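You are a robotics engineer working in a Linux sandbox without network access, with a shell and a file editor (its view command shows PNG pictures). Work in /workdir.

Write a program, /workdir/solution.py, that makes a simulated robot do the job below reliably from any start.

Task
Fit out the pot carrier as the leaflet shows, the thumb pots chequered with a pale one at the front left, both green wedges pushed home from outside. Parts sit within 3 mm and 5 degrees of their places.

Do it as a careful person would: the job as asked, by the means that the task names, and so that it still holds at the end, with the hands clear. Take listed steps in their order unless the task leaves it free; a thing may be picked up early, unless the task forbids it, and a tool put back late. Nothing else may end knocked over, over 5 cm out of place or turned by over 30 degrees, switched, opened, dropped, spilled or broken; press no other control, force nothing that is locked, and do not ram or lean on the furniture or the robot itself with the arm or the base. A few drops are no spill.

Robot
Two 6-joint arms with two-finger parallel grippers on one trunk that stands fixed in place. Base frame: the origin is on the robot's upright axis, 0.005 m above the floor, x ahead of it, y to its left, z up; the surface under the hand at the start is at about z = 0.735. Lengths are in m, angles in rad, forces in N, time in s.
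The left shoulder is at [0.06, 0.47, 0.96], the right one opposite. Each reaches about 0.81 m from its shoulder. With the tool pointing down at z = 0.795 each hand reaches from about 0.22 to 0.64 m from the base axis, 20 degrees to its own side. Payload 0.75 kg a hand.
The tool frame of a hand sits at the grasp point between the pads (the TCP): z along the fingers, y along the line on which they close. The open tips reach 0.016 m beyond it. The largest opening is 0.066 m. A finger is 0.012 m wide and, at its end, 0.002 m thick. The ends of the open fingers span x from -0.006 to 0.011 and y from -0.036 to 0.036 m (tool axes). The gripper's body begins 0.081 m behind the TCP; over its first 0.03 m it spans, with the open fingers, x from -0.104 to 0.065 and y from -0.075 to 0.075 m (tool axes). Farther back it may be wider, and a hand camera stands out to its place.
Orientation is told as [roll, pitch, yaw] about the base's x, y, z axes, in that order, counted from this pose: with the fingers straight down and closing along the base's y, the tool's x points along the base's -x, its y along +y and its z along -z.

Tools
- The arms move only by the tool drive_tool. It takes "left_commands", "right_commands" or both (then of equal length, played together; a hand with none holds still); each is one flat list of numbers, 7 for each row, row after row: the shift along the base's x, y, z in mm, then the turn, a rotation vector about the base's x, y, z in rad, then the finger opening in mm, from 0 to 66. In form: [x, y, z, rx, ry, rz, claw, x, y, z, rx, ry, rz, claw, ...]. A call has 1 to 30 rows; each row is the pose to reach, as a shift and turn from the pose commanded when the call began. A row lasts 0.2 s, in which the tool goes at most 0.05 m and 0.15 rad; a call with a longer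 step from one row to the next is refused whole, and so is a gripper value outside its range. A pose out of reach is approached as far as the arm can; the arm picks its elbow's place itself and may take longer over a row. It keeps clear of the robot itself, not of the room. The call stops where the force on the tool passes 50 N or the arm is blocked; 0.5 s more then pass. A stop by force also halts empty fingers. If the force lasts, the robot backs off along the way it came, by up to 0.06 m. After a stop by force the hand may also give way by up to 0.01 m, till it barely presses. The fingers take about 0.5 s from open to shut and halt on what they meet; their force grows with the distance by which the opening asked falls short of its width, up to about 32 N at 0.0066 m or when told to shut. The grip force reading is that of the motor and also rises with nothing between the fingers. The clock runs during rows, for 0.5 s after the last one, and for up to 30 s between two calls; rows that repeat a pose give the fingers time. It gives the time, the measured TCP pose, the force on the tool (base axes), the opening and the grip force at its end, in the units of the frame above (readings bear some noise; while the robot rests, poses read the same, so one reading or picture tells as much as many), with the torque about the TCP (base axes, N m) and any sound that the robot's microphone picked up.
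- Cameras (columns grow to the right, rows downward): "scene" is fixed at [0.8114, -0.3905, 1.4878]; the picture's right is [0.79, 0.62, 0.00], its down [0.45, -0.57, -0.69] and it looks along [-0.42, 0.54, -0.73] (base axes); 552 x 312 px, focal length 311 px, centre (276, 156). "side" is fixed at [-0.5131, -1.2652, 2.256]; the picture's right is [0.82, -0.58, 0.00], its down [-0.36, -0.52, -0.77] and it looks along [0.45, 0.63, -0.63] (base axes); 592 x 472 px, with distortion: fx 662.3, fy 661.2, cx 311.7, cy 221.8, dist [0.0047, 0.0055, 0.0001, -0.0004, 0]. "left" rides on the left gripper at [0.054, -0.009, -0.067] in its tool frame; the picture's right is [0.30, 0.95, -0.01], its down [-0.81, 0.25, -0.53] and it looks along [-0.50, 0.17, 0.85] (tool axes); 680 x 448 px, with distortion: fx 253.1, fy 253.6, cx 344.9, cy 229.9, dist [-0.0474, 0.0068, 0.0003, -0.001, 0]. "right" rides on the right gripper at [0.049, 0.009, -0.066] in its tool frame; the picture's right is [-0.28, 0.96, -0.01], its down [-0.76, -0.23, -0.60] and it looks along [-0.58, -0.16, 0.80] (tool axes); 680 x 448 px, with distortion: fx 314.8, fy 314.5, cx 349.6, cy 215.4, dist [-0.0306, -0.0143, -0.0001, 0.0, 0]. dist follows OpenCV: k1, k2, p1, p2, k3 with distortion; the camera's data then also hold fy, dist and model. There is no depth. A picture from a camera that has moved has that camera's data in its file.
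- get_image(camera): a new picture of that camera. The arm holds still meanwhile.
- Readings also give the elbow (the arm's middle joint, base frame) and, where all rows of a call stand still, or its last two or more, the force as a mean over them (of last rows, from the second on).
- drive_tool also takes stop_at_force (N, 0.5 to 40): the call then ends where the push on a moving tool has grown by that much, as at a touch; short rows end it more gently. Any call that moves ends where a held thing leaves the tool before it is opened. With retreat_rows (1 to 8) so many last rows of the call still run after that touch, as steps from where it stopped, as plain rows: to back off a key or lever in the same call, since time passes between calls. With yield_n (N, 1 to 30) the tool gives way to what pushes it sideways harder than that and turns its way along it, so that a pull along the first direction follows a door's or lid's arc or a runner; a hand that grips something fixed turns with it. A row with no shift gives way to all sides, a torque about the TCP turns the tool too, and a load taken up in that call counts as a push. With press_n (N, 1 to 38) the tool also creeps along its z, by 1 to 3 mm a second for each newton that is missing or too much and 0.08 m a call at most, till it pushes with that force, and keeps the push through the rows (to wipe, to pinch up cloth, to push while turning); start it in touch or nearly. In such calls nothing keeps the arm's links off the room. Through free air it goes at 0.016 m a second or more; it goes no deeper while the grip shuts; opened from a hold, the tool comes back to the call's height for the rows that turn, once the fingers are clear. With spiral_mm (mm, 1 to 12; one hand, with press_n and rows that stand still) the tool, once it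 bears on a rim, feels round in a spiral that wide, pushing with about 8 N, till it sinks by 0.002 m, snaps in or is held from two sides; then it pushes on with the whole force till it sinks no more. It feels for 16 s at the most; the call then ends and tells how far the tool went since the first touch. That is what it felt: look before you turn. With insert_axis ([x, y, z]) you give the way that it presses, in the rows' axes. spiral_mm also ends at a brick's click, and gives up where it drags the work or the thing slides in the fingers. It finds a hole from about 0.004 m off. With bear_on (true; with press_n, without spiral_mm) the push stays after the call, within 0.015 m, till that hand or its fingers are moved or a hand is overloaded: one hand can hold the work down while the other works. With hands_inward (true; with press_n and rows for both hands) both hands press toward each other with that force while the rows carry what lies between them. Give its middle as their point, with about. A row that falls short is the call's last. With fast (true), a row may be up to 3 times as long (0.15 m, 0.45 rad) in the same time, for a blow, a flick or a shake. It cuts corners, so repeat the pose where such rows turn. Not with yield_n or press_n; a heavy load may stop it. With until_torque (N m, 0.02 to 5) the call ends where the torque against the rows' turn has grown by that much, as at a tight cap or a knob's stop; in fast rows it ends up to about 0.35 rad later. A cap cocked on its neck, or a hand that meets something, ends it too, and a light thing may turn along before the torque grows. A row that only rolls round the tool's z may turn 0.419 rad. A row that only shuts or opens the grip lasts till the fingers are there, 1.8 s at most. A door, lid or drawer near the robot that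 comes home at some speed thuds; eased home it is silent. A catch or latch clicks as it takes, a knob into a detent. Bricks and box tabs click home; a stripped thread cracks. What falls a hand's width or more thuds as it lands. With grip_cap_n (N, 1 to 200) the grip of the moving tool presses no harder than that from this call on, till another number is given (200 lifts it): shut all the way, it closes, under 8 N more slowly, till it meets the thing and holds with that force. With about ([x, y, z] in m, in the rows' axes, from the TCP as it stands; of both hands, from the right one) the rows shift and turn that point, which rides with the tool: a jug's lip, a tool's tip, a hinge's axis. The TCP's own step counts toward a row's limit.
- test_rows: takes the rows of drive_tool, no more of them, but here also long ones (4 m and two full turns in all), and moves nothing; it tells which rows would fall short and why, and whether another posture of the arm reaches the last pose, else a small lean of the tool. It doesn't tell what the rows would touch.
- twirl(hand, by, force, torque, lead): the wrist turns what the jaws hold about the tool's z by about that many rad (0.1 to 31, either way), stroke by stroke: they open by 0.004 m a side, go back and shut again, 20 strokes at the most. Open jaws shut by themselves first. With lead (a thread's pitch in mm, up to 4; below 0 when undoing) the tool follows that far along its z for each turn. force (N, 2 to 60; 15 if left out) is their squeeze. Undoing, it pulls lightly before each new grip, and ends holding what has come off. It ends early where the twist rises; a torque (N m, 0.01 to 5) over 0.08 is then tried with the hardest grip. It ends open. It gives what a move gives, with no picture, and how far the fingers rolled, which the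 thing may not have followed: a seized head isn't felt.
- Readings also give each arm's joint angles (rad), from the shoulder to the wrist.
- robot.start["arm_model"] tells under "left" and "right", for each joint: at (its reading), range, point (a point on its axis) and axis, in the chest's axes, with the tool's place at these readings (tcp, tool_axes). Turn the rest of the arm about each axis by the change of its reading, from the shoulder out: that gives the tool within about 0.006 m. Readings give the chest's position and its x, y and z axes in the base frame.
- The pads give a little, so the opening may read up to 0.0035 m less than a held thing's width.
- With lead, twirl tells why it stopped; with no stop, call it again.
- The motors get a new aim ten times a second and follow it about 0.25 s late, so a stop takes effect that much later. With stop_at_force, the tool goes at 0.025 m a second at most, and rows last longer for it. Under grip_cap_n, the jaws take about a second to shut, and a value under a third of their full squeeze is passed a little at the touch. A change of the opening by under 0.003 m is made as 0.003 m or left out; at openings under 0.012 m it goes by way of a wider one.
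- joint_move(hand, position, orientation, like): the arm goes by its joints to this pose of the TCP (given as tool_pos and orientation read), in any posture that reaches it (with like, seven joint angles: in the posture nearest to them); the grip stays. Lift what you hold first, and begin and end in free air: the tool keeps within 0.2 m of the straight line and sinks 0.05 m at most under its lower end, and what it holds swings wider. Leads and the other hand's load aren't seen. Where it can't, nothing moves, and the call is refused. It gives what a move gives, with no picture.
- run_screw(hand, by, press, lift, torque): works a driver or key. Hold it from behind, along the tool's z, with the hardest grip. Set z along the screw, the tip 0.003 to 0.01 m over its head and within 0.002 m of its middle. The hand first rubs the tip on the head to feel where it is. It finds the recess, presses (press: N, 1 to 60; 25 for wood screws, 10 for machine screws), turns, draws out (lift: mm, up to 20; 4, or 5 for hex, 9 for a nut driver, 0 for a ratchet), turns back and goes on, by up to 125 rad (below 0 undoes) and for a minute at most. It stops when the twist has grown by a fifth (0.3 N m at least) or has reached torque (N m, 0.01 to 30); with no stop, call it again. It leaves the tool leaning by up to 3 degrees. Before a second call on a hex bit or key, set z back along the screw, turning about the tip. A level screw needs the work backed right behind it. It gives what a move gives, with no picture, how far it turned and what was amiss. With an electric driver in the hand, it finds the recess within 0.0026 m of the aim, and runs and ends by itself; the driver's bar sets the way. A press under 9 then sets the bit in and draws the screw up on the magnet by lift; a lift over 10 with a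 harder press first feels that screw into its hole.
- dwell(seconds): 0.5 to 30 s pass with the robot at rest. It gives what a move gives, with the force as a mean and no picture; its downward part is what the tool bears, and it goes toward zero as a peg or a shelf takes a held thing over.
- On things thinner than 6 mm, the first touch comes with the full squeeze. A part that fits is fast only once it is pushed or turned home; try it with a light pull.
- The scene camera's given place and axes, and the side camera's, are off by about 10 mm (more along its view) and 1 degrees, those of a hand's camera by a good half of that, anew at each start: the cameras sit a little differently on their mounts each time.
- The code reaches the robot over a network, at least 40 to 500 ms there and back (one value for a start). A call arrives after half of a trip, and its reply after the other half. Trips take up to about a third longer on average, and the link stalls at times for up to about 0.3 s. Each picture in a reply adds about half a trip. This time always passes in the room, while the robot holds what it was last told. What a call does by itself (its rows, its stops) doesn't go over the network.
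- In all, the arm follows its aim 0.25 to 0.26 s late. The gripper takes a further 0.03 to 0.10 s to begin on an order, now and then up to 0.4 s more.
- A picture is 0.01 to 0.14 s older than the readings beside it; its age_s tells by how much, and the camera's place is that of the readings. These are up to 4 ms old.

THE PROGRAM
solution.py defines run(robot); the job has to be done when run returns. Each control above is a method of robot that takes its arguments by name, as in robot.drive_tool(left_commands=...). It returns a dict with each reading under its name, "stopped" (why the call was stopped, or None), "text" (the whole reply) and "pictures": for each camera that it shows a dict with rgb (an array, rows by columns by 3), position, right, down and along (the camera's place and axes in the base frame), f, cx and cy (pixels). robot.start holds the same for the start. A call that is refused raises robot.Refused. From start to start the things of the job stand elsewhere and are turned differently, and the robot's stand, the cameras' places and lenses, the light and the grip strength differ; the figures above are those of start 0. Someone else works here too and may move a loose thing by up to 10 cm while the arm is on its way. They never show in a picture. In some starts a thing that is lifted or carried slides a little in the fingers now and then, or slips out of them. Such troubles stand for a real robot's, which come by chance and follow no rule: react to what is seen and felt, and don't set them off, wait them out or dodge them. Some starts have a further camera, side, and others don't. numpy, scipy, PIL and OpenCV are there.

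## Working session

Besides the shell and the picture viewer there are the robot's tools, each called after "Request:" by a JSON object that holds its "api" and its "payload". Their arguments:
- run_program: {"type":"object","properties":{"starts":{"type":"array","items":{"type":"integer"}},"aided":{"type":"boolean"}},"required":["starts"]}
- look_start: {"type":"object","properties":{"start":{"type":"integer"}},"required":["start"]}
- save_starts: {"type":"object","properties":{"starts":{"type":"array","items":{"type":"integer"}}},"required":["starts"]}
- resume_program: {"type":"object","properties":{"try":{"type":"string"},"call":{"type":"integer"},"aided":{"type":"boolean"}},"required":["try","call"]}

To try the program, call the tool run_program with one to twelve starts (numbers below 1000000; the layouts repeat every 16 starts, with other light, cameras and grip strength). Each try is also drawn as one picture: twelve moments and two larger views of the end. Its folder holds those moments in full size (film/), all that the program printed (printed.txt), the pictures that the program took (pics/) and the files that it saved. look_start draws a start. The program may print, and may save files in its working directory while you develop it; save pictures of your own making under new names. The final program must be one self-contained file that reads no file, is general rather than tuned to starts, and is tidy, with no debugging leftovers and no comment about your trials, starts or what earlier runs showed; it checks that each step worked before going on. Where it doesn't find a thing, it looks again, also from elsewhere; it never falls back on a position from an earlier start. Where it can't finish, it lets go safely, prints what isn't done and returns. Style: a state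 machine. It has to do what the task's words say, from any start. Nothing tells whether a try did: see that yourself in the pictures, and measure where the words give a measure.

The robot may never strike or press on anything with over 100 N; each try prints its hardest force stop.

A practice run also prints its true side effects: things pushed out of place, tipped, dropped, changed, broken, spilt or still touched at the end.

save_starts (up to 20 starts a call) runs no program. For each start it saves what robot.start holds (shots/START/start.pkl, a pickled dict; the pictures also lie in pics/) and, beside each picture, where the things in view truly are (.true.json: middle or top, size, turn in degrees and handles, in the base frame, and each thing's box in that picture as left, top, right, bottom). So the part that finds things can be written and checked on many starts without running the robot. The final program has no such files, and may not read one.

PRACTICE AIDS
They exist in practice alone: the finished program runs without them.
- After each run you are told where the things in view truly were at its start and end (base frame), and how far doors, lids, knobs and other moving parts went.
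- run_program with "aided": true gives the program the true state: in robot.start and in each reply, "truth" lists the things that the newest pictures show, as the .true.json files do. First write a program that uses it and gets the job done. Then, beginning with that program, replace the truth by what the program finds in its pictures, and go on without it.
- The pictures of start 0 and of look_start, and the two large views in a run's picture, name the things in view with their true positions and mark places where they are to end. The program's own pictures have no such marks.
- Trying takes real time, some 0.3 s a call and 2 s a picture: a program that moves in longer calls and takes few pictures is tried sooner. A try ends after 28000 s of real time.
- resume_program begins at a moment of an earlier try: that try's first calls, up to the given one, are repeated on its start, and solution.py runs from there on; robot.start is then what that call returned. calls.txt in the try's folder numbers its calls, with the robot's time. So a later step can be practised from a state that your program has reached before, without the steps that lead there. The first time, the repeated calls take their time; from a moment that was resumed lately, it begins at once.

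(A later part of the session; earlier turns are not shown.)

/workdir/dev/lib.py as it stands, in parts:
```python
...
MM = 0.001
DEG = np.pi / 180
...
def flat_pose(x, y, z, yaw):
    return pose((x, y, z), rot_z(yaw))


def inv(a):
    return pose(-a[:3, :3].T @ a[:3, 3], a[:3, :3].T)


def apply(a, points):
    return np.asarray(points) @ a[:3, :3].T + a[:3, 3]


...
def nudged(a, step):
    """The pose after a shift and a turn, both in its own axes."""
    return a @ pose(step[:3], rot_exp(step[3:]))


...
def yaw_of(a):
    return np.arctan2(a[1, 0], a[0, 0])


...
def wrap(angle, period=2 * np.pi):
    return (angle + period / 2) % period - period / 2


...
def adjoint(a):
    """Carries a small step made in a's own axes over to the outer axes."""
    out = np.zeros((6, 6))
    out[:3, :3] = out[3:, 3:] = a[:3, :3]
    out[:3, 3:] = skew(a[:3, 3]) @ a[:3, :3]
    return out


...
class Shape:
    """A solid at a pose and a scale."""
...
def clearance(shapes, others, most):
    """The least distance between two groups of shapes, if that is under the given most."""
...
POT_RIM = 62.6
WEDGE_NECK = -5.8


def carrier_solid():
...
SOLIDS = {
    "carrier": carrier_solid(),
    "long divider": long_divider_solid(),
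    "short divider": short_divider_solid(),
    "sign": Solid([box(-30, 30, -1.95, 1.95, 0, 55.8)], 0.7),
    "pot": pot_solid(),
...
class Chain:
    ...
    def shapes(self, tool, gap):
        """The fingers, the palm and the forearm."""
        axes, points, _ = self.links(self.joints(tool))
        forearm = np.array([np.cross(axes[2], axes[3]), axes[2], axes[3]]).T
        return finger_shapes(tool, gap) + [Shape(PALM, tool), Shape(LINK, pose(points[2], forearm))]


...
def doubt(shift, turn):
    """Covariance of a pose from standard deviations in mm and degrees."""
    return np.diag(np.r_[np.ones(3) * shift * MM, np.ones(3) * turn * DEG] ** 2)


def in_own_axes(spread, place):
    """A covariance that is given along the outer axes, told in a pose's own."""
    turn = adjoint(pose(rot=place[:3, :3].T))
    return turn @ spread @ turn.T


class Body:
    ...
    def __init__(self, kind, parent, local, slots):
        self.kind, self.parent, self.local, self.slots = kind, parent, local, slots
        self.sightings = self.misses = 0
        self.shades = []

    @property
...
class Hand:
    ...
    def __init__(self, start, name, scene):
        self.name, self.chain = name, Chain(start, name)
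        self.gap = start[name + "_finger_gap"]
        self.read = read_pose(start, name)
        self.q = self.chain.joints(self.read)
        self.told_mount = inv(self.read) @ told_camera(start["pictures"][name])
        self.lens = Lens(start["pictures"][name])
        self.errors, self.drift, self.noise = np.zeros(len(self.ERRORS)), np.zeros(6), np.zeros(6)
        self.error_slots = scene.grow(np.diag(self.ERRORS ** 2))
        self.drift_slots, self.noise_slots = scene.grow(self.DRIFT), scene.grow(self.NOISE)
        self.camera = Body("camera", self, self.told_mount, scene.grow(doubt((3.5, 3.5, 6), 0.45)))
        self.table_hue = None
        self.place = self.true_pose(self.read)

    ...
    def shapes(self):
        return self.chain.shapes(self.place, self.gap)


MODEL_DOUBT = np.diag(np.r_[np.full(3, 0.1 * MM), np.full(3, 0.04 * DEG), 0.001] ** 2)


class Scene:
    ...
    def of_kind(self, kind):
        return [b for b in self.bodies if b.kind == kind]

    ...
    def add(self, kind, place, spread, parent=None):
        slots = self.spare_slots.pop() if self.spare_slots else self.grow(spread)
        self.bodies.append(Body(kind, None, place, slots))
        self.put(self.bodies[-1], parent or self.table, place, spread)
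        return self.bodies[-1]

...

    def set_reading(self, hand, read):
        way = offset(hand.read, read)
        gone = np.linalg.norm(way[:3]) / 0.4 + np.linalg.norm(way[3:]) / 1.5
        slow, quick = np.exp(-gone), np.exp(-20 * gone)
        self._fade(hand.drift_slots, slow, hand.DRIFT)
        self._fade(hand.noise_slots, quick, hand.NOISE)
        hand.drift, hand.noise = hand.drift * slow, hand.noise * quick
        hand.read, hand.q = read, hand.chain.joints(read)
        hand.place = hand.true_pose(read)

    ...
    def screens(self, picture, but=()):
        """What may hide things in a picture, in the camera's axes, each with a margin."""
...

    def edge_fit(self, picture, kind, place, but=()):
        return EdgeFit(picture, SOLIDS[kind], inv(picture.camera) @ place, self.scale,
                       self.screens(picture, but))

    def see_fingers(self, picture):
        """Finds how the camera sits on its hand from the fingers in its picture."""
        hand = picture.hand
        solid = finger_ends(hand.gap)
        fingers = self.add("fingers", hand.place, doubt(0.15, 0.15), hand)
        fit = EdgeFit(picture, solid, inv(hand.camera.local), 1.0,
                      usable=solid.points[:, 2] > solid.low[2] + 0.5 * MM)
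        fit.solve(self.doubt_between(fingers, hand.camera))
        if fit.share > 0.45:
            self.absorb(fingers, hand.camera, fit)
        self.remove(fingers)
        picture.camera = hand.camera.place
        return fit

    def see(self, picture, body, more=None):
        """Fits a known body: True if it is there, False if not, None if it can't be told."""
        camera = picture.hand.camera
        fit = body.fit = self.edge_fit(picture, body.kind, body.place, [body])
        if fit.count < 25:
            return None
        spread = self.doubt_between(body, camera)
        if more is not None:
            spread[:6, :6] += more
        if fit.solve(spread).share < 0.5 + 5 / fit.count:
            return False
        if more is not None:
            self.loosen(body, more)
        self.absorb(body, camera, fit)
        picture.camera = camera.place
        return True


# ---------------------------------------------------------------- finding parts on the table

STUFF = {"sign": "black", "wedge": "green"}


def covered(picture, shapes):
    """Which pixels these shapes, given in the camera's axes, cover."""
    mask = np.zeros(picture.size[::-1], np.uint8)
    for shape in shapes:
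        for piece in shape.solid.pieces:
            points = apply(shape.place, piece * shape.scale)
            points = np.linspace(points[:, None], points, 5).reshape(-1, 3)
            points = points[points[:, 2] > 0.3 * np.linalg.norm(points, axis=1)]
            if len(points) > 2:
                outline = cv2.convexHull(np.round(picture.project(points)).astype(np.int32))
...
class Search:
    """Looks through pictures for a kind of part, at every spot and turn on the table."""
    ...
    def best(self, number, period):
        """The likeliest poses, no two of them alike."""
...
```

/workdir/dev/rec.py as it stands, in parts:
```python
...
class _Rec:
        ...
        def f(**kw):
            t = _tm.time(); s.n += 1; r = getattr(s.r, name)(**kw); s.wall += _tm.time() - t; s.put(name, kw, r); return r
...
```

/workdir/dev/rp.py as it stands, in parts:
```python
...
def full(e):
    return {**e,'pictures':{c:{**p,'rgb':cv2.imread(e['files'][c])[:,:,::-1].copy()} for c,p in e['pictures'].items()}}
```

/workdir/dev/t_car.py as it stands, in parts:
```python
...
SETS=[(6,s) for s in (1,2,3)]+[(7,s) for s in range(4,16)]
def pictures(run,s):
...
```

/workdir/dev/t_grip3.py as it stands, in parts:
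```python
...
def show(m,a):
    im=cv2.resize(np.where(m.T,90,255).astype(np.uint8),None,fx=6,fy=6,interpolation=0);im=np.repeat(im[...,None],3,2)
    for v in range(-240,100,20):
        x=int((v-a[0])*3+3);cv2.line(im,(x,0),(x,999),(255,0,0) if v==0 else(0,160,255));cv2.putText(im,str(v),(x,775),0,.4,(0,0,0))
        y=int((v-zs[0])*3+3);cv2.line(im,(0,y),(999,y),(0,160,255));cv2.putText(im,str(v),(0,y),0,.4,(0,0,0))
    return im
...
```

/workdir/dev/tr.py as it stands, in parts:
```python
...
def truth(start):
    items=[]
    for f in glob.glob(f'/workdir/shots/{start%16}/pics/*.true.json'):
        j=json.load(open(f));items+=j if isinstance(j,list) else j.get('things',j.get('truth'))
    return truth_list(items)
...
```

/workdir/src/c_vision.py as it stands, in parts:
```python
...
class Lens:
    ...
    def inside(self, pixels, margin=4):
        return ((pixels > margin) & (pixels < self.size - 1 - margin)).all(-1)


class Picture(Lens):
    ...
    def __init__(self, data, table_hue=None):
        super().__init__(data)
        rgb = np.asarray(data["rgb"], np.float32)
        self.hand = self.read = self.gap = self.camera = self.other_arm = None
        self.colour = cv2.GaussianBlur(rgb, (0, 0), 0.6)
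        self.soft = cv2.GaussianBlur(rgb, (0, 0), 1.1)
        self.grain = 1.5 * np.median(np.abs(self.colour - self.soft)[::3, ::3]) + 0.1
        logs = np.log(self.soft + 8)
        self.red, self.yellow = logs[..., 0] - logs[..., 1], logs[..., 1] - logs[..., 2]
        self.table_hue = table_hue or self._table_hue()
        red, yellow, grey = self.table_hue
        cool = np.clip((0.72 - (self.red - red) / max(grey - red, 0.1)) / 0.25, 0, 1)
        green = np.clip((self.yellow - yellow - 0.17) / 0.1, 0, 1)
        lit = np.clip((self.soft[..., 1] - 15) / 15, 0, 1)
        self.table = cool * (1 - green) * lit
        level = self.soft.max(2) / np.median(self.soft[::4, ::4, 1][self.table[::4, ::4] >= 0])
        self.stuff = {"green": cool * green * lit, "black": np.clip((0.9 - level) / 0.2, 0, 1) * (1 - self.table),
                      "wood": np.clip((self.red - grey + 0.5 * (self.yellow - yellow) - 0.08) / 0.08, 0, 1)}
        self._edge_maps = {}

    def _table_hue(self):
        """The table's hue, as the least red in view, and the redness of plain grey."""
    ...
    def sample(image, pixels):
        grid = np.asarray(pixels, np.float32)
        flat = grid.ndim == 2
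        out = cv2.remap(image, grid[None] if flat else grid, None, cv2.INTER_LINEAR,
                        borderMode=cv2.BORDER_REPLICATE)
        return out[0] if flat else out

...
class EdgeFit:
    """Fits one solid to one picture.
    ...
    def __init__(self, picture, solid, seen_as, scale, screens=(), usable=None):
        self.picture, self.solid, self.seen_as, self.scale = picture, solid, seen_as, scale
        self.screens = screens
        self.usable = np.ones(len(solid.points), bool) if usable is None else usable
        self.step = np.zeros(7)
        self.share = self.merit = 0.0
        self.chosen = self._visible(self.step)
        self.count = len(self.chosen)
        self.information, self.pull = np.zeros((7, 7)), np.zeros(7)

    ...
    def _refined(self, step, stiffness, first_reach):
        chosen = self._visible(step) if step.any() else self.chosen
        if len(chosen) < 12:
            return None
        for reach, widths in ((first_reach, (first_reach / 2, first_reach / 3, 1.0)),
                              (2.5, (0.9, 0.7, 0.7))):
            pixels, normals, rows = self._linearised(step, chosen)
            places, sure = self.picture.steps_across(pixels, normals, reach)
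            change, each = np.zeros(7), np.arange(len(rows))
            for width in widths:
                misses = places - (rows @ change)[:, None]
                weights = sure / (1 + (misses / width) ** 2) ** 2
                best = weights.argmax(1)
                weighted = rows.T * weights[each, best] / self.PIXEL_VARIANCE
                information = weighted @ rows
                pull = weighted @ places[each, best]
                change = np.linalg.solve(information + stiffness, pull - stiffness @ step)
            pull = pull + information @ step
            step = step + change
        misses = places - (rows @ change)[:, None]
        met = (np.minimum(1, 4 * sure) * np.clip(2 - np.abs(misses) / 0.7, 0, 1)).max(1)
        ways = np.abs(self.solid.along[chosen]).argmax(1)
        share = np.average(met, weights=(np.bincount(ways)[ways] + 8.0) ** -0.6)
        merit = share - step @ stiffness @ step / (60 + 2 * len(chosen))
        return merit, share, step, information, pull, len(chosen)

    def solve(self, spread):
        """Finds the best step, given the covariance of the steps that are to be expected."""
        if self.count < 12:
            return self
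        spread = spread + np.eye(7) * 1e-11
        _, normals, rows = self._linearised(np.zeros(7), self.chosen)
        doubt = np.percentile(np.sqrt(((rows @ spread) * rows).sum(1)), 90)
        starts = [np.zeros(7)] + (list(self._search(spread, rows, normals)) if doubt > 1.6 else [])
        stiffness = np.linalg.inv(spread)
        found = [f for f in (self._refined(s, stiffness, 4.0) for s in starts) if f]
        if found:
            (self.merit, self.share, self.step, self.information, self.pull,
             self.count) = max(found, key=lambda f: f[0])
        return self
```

View /workdir/v/a.png

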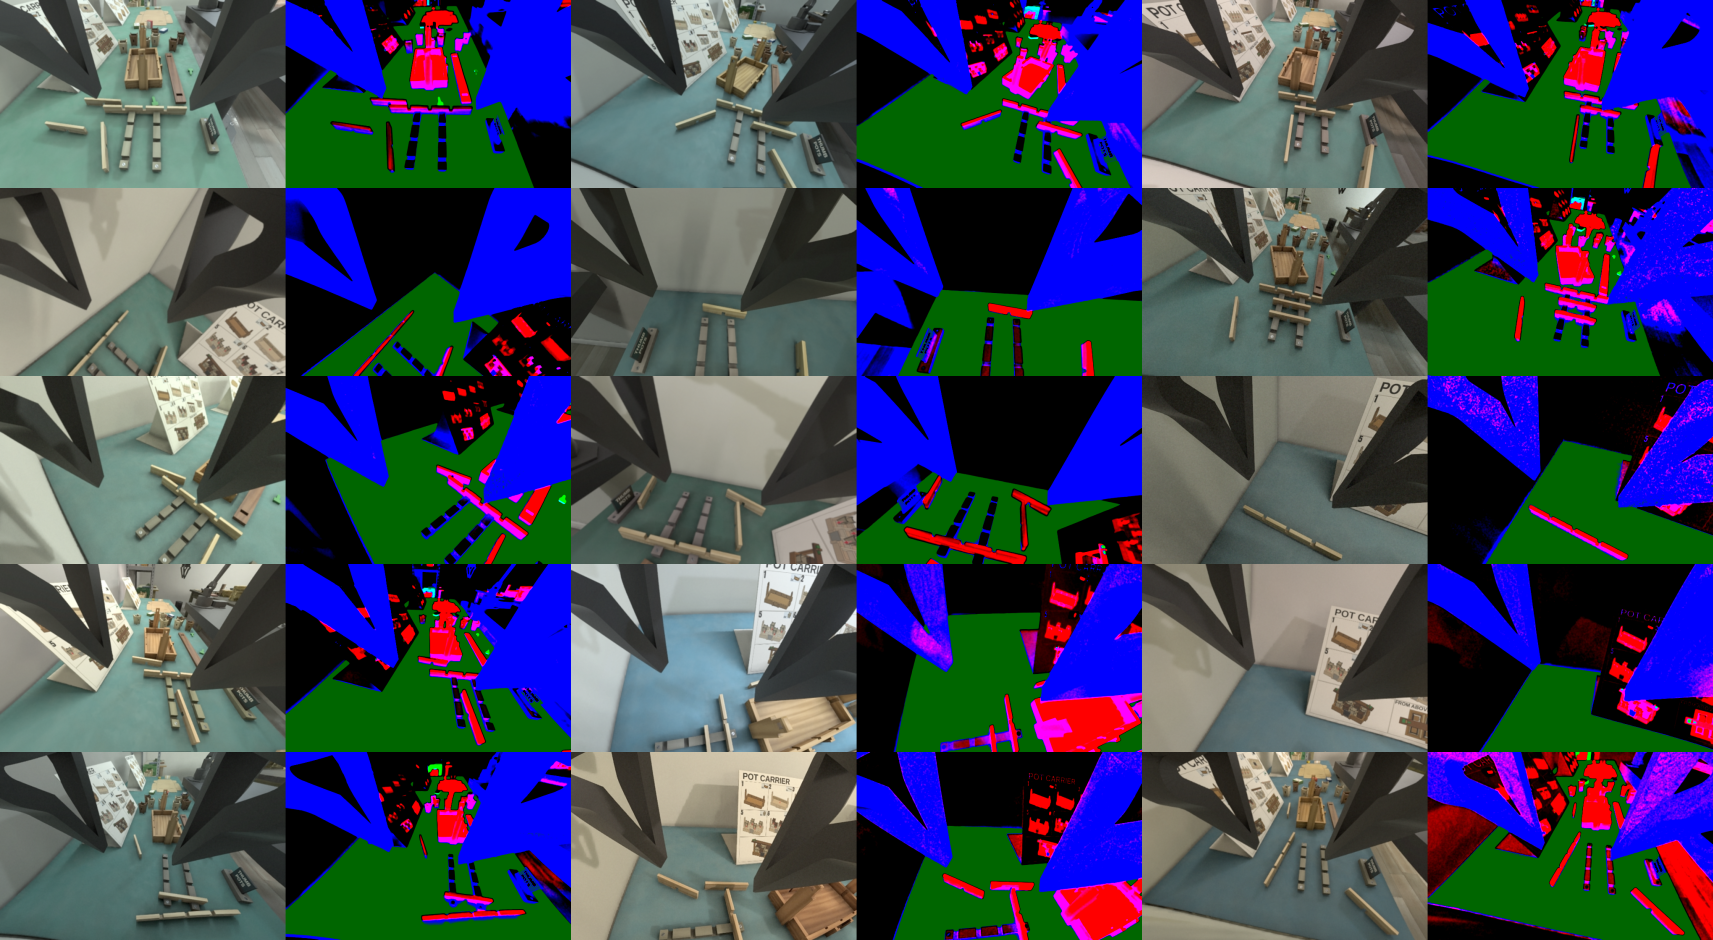

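```bash
cd /workdir && . env.sh && python3 - <<'E'
s=open('src/c_vision.py').read()
a=s.index("        level = self.soft.max(2) /");b=s.index("        self._edge_maps = {}")
s=s[:a]+'''        level = self.soft.max(2)
        usual = np.average(level[::4, ::4], weights=self.table[::4, ::4] + 0.001)
        warmth = self.red - grey + 0.5 * (self.yellow - yellow)
        self.stuff = {"green": cool * green * lit, "wood": np.clip((warmth - 0.06) / 0.08, 0, 1),
                      "black": np.clip((1.2 - level / usual) / 0.2, 0, 1) * (1 - self.table)}
'''+s[b:]
s=s.replace('''        merit = share - step @ stiffness @ step / (60 + 2 * len(chosen))
        return merit, share, step, information, pull, len(chosen)''','''        snug = (np.minimum(1, 4 * sure) * np.exp(-2 * misses ** 2)).max(1).mean()
        merit = share - step @ stiffness @ step / (60 + 2 * len(chosen))
        return merit, share, snug, step, information, pull, len(chosen)''')
s=s.replace("(self.merit, self.share, self.step,","(self.merit, self.share, self.snug, self.step,").replace("self.share = self.merit = 0.0","self.share = self.snug = self.merit = 0.0")
open('src/c_vision.py','w').write(s)

s=open('src/d_world.py').read()
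a=s.index("    def edge_fit(");b=s.index("    def see_fingers")
s=s[:a]+'''    def recall(self, picture):
        """Goes back to the posture in which a picture was taken."""
        self.set_reading(picture.hand, picture.read)
        picture.camera = picture.hand.camera.place

    def edge_fit(self, picture, kind, place, but=(), usable=None):
        solid = SOLIDS[kind]
        if kind == "sign" and abs(place[2, 1]) < 0.5:
            usable = apply(place, solid.points * self.scale)[:, 2] > self.table_z + STAND_HIGH * MM
        return EdgeFit(picture, solid, inv(picture.camera) @ place, self.scale,
                       self.screens(picture, but), usable)

'''+s[b:]
s=s.replace('''        self.shades = []
''','''        self.shades, self.keyhole_vote = [], 0.0
''')
s=s.replace('''    def set_reading(''','''    def turn(self, body, by):
        """Gives a body other axes, where its shape lets it be taken either way."""
        carry = adjoint(inv(by))
        body.local = body.local @ by
        self.spread[body.slots] = carry @ self.spread[body.slots]
        self.spread[:, body.slots] = self.spread[:, body.slots] @ carry.T

    def set_reading(''')
s=s.replace('''        picture.camera = camera.place
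        return True
''','''        picture.camera = camera.place
        body.sightings += 1
        return True

    def study_pot(self, picture, pot):
        """Notes how red a pot is, and whether it fits better a quarter turn round."""
        quarter = flat_pose(0, 0, 0, np.pi / 2)
        as_is, turned = (self.edge_fit(picture, "pot", pot.place @ by, [pot]).solve(SETTLING)
                         for by in (np.eye(4), quarter))
        if as_is.share > 0.6 and as_is.count > 60:
            within = (pot.solid.points - pot.solid.outward * 2 * MM)[as_is.chosen]
            pixels = picture.pixels(apply(pot.place, within * self.scale))
            pot.shades.append(np.median(picture.sample(picture.red, pixels)) - picture.table_hue[2])
            pot.keyhole_vote += as_is.count * (as_is.snug - turned.snug)
            if pot.keyhole_vote < 0:
                self.turn(pot, quarter)
                pot.keyhole_vote *= -1
''')
s=s.replace('''MODEL_DOUBT = np.diag(np.r_[np.full(3, 0.1 * MM), np.full(3, 0.04 * DEG), 0.001] ** 2)
''','''def with_scale(spread, scale_doubt):
    out = np.pad(spread, (0, 1))
    out[6, 6] = scale_doubt ** 2
    return out


MODEL_DOUBT = with_scale(doubt(0.1, 0.04), 0.001)
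SETTLING = with_scale(doubt(0.4, 0.3), 0.005)
''')
open('src/d_world.py','w').write(s)
s=open('src/b_parts.py').read()
s=s.replace("WEDGE_NECK = -5.8\n","WEDGE_NECK = -5.8\nSTAND_HIGH = 14.0\n")
open('src/b_parts.py','w').write(s)

s=open('src/e_search.py').read()
s+='''

def explain(scene, picture):
    picture.explained = covered(picture, [shape for shape, _ in scene.screens(picture)])


def find_carrier(scene, pictures):
    """Finds the carrier picture by picture, as the arms' errors aren't known yet."""
    spread, found = with_scale(doubt((8, 8, 10), 2.3), 0.02), []
    on_holder = SOLIDS["carrier"].points[:, 1] < -68 * MM
    half_turn, front = flat_pose(0, 0, 0, np.pi), np.zeros(3)
    for picture in pictures:
        explain(scene, picture)
        for place in Search(scene, [picture], "carrier", np.eye(3), 6).best(3, np.pi):
            fit = scene.edge_fit(picture, "carrier", place).solve(spread)
            if fit.share > 0.72 and fit.count > 250:
                place = nudged(place, fit.step[:6])
                found.append((fit.share, picture, place))
                for way in (place, place @ half_turn):
                    holder = scene.edge_fit(picture, "carrier", way, usable=on_holder)
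                    front -= way[:3, 1] * holder.count * (holder.solve(SETTLING).share - 0.5)
                break
    if not found:
        return None
    found.sort(key=lambda f: -f[0])
    place = found[0][2] @ (half_turn if found[0][2][:3, 1] @ front > 0 else np.eye(4))
    carrier = scene.add("carrier", flat_pose(*place[:2, 3], scene.table_z, yaw_of(place)),
                        doubt((25, 25, 0.05), (0.02, 0.02, 5)))
    surest = [picture for _, picture, _ in found]
    for picture in surest + [p for p in pictures if p not in surest]:
        scene.recall(picture)
        picture.hand.calibrations += bool(scene.see(picture, carrier, least=0.7))
    return carrier


def support(scene, pictures, kind, place):
    """The share of a supposed part's edges that the three best pictures of it show."""
    spread = in_own_axes(doubt((2, 2, 1.5), (0.7, 0.7, 2)), place)
    near = sorted(pictures, key=lambda p: np.linalg.norm((p.camera - place)[:3, 3]))
    fits = [scene.edge_fit(p, kind, place) for p in near if p.inside(p.pixels(place[:3, 3]), -60)]
    fits = [f.solve(with_scale(spread, 0.003)) for f in sorted(fits, key=lambda f: -f.count)[:3]]
    return sum(f.share * f.count for f in fits) / (sum(f.count for f in fits) + 12)


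def find_parts(scene, pictures, kind, number, rests):
    """Adds up to that many parts of a kind, lying in one of the given ways, and returns them."""
    for picture in pictures:
        scene.recall(picture)
        explain(scene, picture)
    places = [place for rest, period in rests
              for place in Search(scene, pictures, kind, rest, 2.4).best(5 + 3 * number, period)]
    shares = [support(scene, pictures, kind, place) for place in places]
    found = []
    for k in np.argsort(shares)[::-1]:
        shape = Shape(SOLIDS[kind], places[k], scene.scale)
        if DEBUG and clearance([shape], scene.shapes(), 0) > -2.5 * MM: print('%.2f' % shares[k], end=' ')
        if (shares[k] > 0.58 and len(found) < number
                and clearance([shape], scene.shapes(), 0) > -2.5 * MM):
            found.append(scene.add(kind, places[k], in_own_axes(AT_REST[kind], places[k])))
    for picture in pictures:
        scene.recall(picture)
        for body in found:
            if scene.see(picture, body, least=0.65) and kind == "pot":
                scene.study_pot(picture, body)
    return found
'''
s=s.replace('''STUFF = {"sign": "black", "wedge": "green"}
''','''DEBUG = False
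STUFF = {"sign": "black", "wedge": "green"}
COUNTS = {"handle": 1, "long divider": 1, "pot": 8, "short divider": 3, "sign": 1, "wedge": 2}
PERIODS = {"pot": np.pi / 2, "wedge": 2 * np.pi}
AT_REST = {kind: doubt((2.5, 2.5, 0.3), (0.3, 0.3, 4)) if kind in ("pot", "handle", "wedge")
           else doubt((2.5, 2.5, 3), (2, 1.5, 3)) for kind in COUNTS}
''')
open('src/e_search.py','w').write(s)
s=open('src/d_world.py').read()
s=s.replace("def see(self, picture, body, more=None):","def see(self, picture, body, more=None, least=0.5):").replace("share < 0.5 + 5 / fit.count","share < least + 5 / fit.count").replace("self.table_hue = None","self.table_hue, self.calibrations = None, 0")
open('src/d_world.py','w').write(s)
E
cat > dev/t_find.py <<'E'
from t_car import *
import lib;lib.DEBUG=True
for run,s in SETS:
    if s in (4,9,12) or (sys.argv[1:] and str(s) not in sys.argv[1:]): continue
    sc,P=pictures(run,s);TL,scale=truth(s);t=time.time()
    find_carrier(sc,P);print('\n#',s,[h.calibrations for h in sc.hands.values()],end=' ')
    for k,n in COUNTS.items(): print('|',k[:2],end=' ');find_parts(sc,P,k,n,[(np.eye(3),PERIODS.get(k,np.pi))])
    print('\n  %.0fs scale %.3f/%.3f'%(time.time()-t,sc.scale,scale),end=' ')
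    for k,T,name in TL:
        b=min(sc.of_kind(k),key=lambda b:np.linalg.norm((b.place-T)[:3,3]),default=None)
        d=np.linalg.norm((b.place-T)[:2,3])*1000 if b else 999;a=wrap(yaw_of(b.place)-yaw_of(T),2*np.pi if k in('carrier','wedge') else np.pi)/DEG if b else 0
        if d>5 or abs(a)>3: print('BAD',name,T[:2,3].round(2),'%.0f %.0f'%(d,a),end='; ')
        if k=='pot' and d<5: print('%s%.2f/%.0f'%(name[0],np.median(b.shades),b.keyhole_vote),end=' ')
E
python3 dev/build.py; (python3 dev/t_find.py 1 2 3 5 6 7 > /tmp/o1 & python3 dev/t_find.py 8 10 11 13 14 15 > /tmp/o2; wait; cat /tmp/o1 /tmp/o2)
```

```text
# 1 [7, 4] | ha 0.94 0.67 0.62 0.62 0.60 0.59 | lo 0.93 0.65 | po 0.86 0.86 0.84 0.84 0.83 0.64 0.59 0.50 0.49 0.48 0.48 0.47 0.47 0.47 0.47 0.46 0.46 0.46 0.46 0.45 0.45 0.45 0.44 0.43 0.43 0.43 0.42 0.41 0.39 | sh 0.95 0.92 0.90 0.56 0.56 0.55 0.51 0.50 0.39 0.35 0.33 0.33 0.32 | si 0.46 0.46 0.44 0.36 0.36 0.33 0.24 0.21 | we 0.86 0.83 0.66 0.63 0.53 0.33 
  18s scale 0.954/0.955 BAD pot carrier [0.55 0.16] 7 -0; BAD long divider [0.55 0.4 ] 7 -0; BAD black sign [0.39 0.48] 999 0; BAD short divider [0.68 0.36] 9 -0; BAD short divider [0.76 0.44] 10 -1; BAD short divider [0.64 0.5 ] 10 -0; BAD pale thumb pot [ 0.54 -0.19] 72 -3; d0.16/235 BAD dark thumb pot [ 0.47 -0.16] 6 -1; BAD pale thumb pot [ 0.48 -0.07] 73 -74; BAD pale thumb pot [ 0.53 -0.02] 7 -2; d0.20/292 BAD dark thumb pot [ 0.59 -0.09] 7 0; BAD pale thumb pot [ 0.64 -0.  ] 8 0; BAD carrier handle [0.43 0.2 ] 6 -0; BAD locking wedge [0.52 0.35] 8 0; 
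# 2 [6, 5] | ha 0.93 0.72 0.63 0.61 0.59 0.55 0.53 0.49 | lo 0.86 0.54 | po 0.90 0.89 0.86 0.86 0.84 0.71 0.68 0.66 0.52 0.51 0.51 0.50 0.49 0.47 0.46 0.45 0.44 0.44 0.43 0.42 0.41 0.40 0.40 0.40 0.37 0.36 0.34 0.31 0.31 | sh 0.93 0.92 0.90 0.65 0.64 0.55 0.49 0.47 0.25 0.22 | si 0.75 0.73 0.62 0.51 0.44 0.40 0.35 0.16 | we 0.85 0.85 0.43 0.42 0.39 0.38 0.35 0.30 0.27 0.27 0.25 
  17s scale 0.982/0.984 BAD short divider [0.62 0.49] 5 0; p0.01/151 d0.19/200 d0.22/239 p0.07/251 p0.06/356 d0.21/262 d0.16/80 p0.07/338 
# 3 [6, 5] | ha 0.97 0.68 0.63 0.62 0.61 0.58 0.55 | lo 0.91 0.61 0.58 0.45 | po 0.87 0.85 0.84 0.84 0.64 0.61 0.54 0.51 0.48 0.46 0.46 0.45 0.45 0.45 0.45 0.44 0.44 0.44 0.44 0.44 0.43 0.43 0.42 0.41 0.41 0.41 0.40 0.40 0.40 | sh 0.95 0.93 0.93 0.68 0.65 0.64 0.64 0.63 0.39 0.38 0.32 | si 0.79 0.53 0.48 0.48 0.47 0.42 0.41 0.35 | we 0.87 0.83 0.43 0.41 0.38 0.35 0.31 0.29 
  16s scale 0.993/0.996 BAD pale thumb pot [ 0.28 -0.  ] 5 0; BAD dark thumb pot [ 0.24 -0.13] 6 -0; BAD dark thumb pot [ 0.35 -0.12] 6 1; BAD pale thumb pot [ 0.52 -0.09] 77 5; BAD pale thumb pot [0.42 0.02] 6 0; BAD dark thumb pot [ 0.44 -0.11] 6 1; BAD dark thumb pot [ 0.35 -0.02] 6 0; BAD pale thumb pot [ 0.52 -0.18] 101 -2; 
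# 5 [4, 5] | ha 0.94 0.63 0.62 0.62 0.62 0.52 | lo 0.91 0.90 | po 0.89 0.84 0.82 0.80 0.76 0.70 0.60 0.58 0.57 0.57 0.52 0.52 0.51 0.51 0.49 0.48 0.44 0.42 0.41 0.41 0.39 0.39 0.37 0.36 0.35 0.35 0.31 0.26 0.23 | sh 0.96 0.94 0.91 0.77 0.55 0.39 | si 0.54 0.53 0.51 0.42 0.38 0.38 0.34 0.32 | we 0.36 0.36 0.35 0.34 0.34 0.32 0.32 0.31 0.31 0.28 0.28 
  15s scale 0.994/1.002 BAD pot carrier [0.52 0.15] 5 -0; BAD black sign [0.36 0.42] 999 0; p0.07/261 BAD dark thumb pot [ 0.57 -0.1 ] 5 88; d0.19/144 p0.07/301 p0.05/109 BAD dark thumb pot [ 0.5  -0.19] 6 88; BAD dark thumb pot [ 0.58 -0.21] 5 0; p0.06/195 BAD locking wedge [0.32 0.18] 999 0; 
# 6 [6, 2] | ha 0.91 0.67 0.64 0.63 0.61 0.58 0.57 | lo 0.92 0.92 0.92 0.80 0.73 0.63 0.60 | po 0.90 0.89 0.84 0.84 0.81 0.68 0.67 0.67 0.67 0.58 0.56 0.54 0.53 0.53 0.52 0.51 0.50 0.49 0.49 0.47 0.46 0.46 0.40 0.38 0.37 0.37 0.35 0.34 0.32 | sh 0.94 0.92 0.91 0.79 0.65 0.65 0.64 0.60 0.42 0.41 0.37 | si 0.74 0.61 0.57 0.53 0.51 0.51 0.49 0.43 | we 0.90 0.85 0.47 0.46 0.45 0.42 0.42 0.38 0.36 0.34 0.32 
  18s scale 0.955/0.958 BAD black sign [0.35 0.42] 5 -0; p0.04/185 d0.18/523 d0.16/246 BAD pale thumb pot [ 0.37 -0.16] 63 14; p0.05/296 d0.17/87 d0.12/104 p0.05/452 
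# 7 [6, 5] | ha 0.89 0.60 0.57 0.57 0.54 0.51 0.48 | lo 0.90 0.76 0.61 | po 0.89 0.88 0.87 0.69 0.64 0.64 0.64 0.64 0.59 0.56 0.55 0.55 0.51 0.48 0.47 0.47 0.45 0.44 0.44 0.43 0.40 0.39 0.38 0.38 0.37 0.34 0.30 0.29 0.28 | sh 0.90 0.89 0.86 0.86 0.85 0.49 0.47 0.43 0.42 0.41 0.40 0.36 | si 0.50 0.47 0.45 0.44 0.38 0.37 0.37 0.30 | we 0.83 0.81 0.41 0.40 0.32 0.30 0.27 0.25 0.24 0.24 0.18 
  16s scale 0.926/0.928 BAD black sign [0.33 0.45] 999 0; BAD short divider [0.36 0.51] 71 -15; p0.01/308 d0.21/141 d0.18/209 p0.04/245 p0.02/379 d0.21/242 BAD dark thumb pot [ 0.31 -0.11] 5 90; p0.02/227 
# 8 [6, 5] | ha 0.95 0.65 0.64 0.60 0.60 0.58 0.54 | lo 0.88 0.78 0.76 0.73 0.68 | po 0.91 0.90 0.85 0.81 0.66 0.65 0.65 0.64 0.52 0.50 0.47 0.46 0.45 0.43 0.43 0.42 0.41 0.41 0.39 0.39 0.39 0.38 0.38 0.38 0.37 0.37 0.37 0.35 0.35 | sh 0.94 0.89 0.88 0.70 0.65 0.56 0.39 0.39 0.37 | si 0.74 0.44 0.42 0.40 0.40 0.38 0.33 0.21 | we 0.89 0.81 0.24 0.21 0.20 0.20 0.18 0.17 0.17 0.13 0.10 
  17s scale 0.974/0.976 BAD pale thumb pot [ 0.31 -0.07] 5 87; p-0.00/1 d0.15/145 d0.19/170 BAD pale thumb pot [ 0.46 -0.14] 1 -4; p0.02/2 p0.06/305 d0.19/226 d0.14/264 p0.06/224 
# 10 [5, 5] | ha 0.86 0.52 0.52 0.49 0.38 | lo 0.91 0.85 0.58 0.57 0.52 0.52 0.49 | po 0.87 0.85 0.82 0.78 0.73 0.66 0.61 0.60 0.56 0.53 0.51 0.51 0.49 0.49 0.48 0.48 0.47 0.45 0.45 0.44 0.44 0.43 0.39 0.38 0.38 0.37 0.36 0.33 0.33 | sh 0.95 0.94 0.93 0.71 0.65 0.62 0.54 0.49 | si 0.62 0.58 0.54 0.53 0.52 0.51 0.47 0.26 | we 0.90 0.86 0.35 0.33 0.31 
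  15s scale 0.995/0.990 BAD pot carrier [0.49 0.15] 7 -1; BAD long divider [0.42 0.36] 7 -1; BAD black sign [0.26 0.43] 542 -14; BAD short divider [0.43 0.49] 9 -1; BAD short divider [0.29 0.56] 8 -2; BAD short divider [0.54 0.3 ] 9 -1; BAD pale thumb pot [ 0.45 -0.21] 10 0; BAD dark thumb pot [ 0.32 -0.15] 4 -88; d0.07/0 BAD dark thumb pot [ 0.52 -0.03] 9 -1; BAD pale thumb pot [ 0.34 -0.09] 7 -1; BAD pale thumb pot [ 0.44 -0.07] 7 0; BAD dark thumb pot [ 0.27 -0.07] 6 -1; BAD dark thumb pot [ 0.41 -0.14] 8 -1; BAD pale thumb pot [ 0.63 -0.12] 11 -1; BAD carrier handle [0.32 0.16] 5 -1; 
# 11 [7, 5] | ha 0.92 0.60 0.56 0.55 0.53 | lo 0.92 0.92 0.60 0.41 0.29 | po 0.90 0.87 0.84 0.83 0.70 0.64 0.62 0.61 0.54 0.53 0.53 0.51 0.49 0.48 0.48 0.48 0.47 0.47 0.47 0.47 0.45 0.45 0.45 0.44 0.43 0.41 0.40 0.40 0.33 | sh 0.95 0.93 0.92 0.86 0.72 0.60 0.57 0.55 0.54 0.54 0.39 | si 0.62 0.59 0.53 0.52 0.50 0.48 0.43 0.18 | we 0.89 0.86 0.55 0.49 
  20s scale 0.999/1.002 BAD black sign [0.24 0.5 ] 470 -24; BAD short divider [0.41 0.5 ] 145 -9; BAD short divider [0.34 0.62] 5 1; p0.04/82 BAD dark thumb pot [ 0.57 -0.08] 2 -87; dnan/0 d0.18/360 p0.01/258 p0.04/128 d0.19/285 BAD dark thumb pot [ 0.39 -0.01] 2 89; dnan/0 p0.01/234 
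# 13 [6, 5] | ha 0.96 0.71 0.60 0.60 0.58 0.58 0.48 | lo 0.93 0.66 0.58 0.50 0.48 | po 0.89 0.88 0.86 0.83 0.68 0.68 0.64 0.63 0.59 0.57 0.55 0.53 0.53 0.53 0.52 0.50 0.49 0.48 0.48 0.48 0.47 0.46 0.44 0.44 0.42 0.41 0.40 0.39 0.38 | sh 0.95 0.87 0.84 0.66 0.61 0.57 0.52 0.52 0.51 0.51 0.49 0.48 0.45 | si 0.88 0.53 0.51 0.48 0.46 0.45 0.43 0.43 | we 0.86 0.84 0.59 0.47 0.47 0.44 0.41 0.40 0.40 0.39 0.34 
  17s scale 0.973/0.976 BAD pot carrier [0.45 0.18] 7 1; BAD short divider [0.58 0.34] 7 0; BAD pale thumb pot [ 0.33 -0.1 ] 8 0; BAD dark thumb pot [ 0.26 -0.16] 9 -1; BAD dark thumb pot [ 0.29 -0.04] 73 69; BAD pale thumb pot [ 0.36 -0.02] 8 0; BAD pale thumb pot [ 0.44 -0.06] 9 1; BAD dark thumb pot [0.57 0.01] 9 1; BAD dark thumb pot [ 0.54 -0.13] 9 1; BAD pale thumb pot [ 0.52 -0.06] 9 0; BAD carrier handle [0.33 0.21] 6 1; BAD locking wedge [0.27 0.22] 6 1; 
# 14 [7, 5] | ha 0.94 0.65 0.60 0.58 0.55 | lo 0.90 0.80 0.64 | po 0.89 0.88 0.87 0.83 0.69 0.68 0.65 0.65 0.60 0.58 0.57 0.56 0.55 0.54 0.54 0.54 0.53 0.53 0.52 0.52 0.49 0.49 0.46 0.44 0.44 0.39 0.37 0.37 0.37 | sh 0.94 0.93 0.92 0.92 0.91 0.87 0.75 0.67 0.64 0.62 0.62 0.58 0.55 | si 0.64 0.64 0.39 0.38 0.34 0.30 0.28 0.25 | we 0.91 0.87 0.47 0.44 0.42 0.33 0.33 0.32 0.31 0.30 0.30 
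  17s scale 0.973/0.976 BAD black sign [0.27 0.49] 645 0; BAD short divider [0.37 0.6 ] 205 10; p0.04/491 d0.17/110 d0.15/108 p0.01/162 p0.04/315 d0.19/214 d0.22/12 p0.03/358 
# 15 [7, 5] | ha 0.94 0.64 0.63 0.60 0.58 0.56 | lo 0.89 0.79 0.79 0.70 0.60 | po 0.89 0.88 0.87 0.86 0.85 0.82 0.78 0.73 0.67 0.61 0.56 0.54 0.52 0.51 0.50 0.48 0.47 0.46 0.46 0.44 0.44 0.43 0.42 0.42 0.41 0.39 0.38 0.37 0.33 | sh 0.94 0.94 0.93 0.63 0.56 0.55 0.55 0.54 0.47 0.36 | si 0.79 0.56 0.52 0.46 0.46 0.45 0.45 0.32 | we 0.91 0.88 0.45 0.39 0.37 0.36 0.35 0.34 0.34 0.30 
  20s scale 0.929/0.931 BAD pot carrier [0.46 0.13] 5 -0; BAD long divider [0.57 0.42] 6 -0; BAD black sign [0.3  0.46] 5 1; BAD short divider [0.57 0.12] 5 -0; BAD short divider [0.35 0.57] 6 -0; p0.06/205 BAD dark thumb pot [ 0.42 -0.14] 5 -0; BAD dark thumb pot [ 0.4  -0.08] 6 -0; p0.06/263 BAD pale thumb pot [ 0.47 -0.05] 6 -0; d0.21/158 BAD dark thumb pot [ 0.53 -0.16] 5 -0; BAD pale thumb pot [ 0.59 -0.08] 6 2; BAD carrier handle [0.34 0.17] 5 0; 
numpy/_core/fromnumeric.py:3860: RuntimeWarning: Mean of empty slice.
  return _methods._mean(a, axis=axis, dtype=dtype,
numpy/_core/_methods.py:144: RuntimeWarning: invalid value encountered in scalar divide
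  ret = ret.dtype.type(ret / rcount)
```

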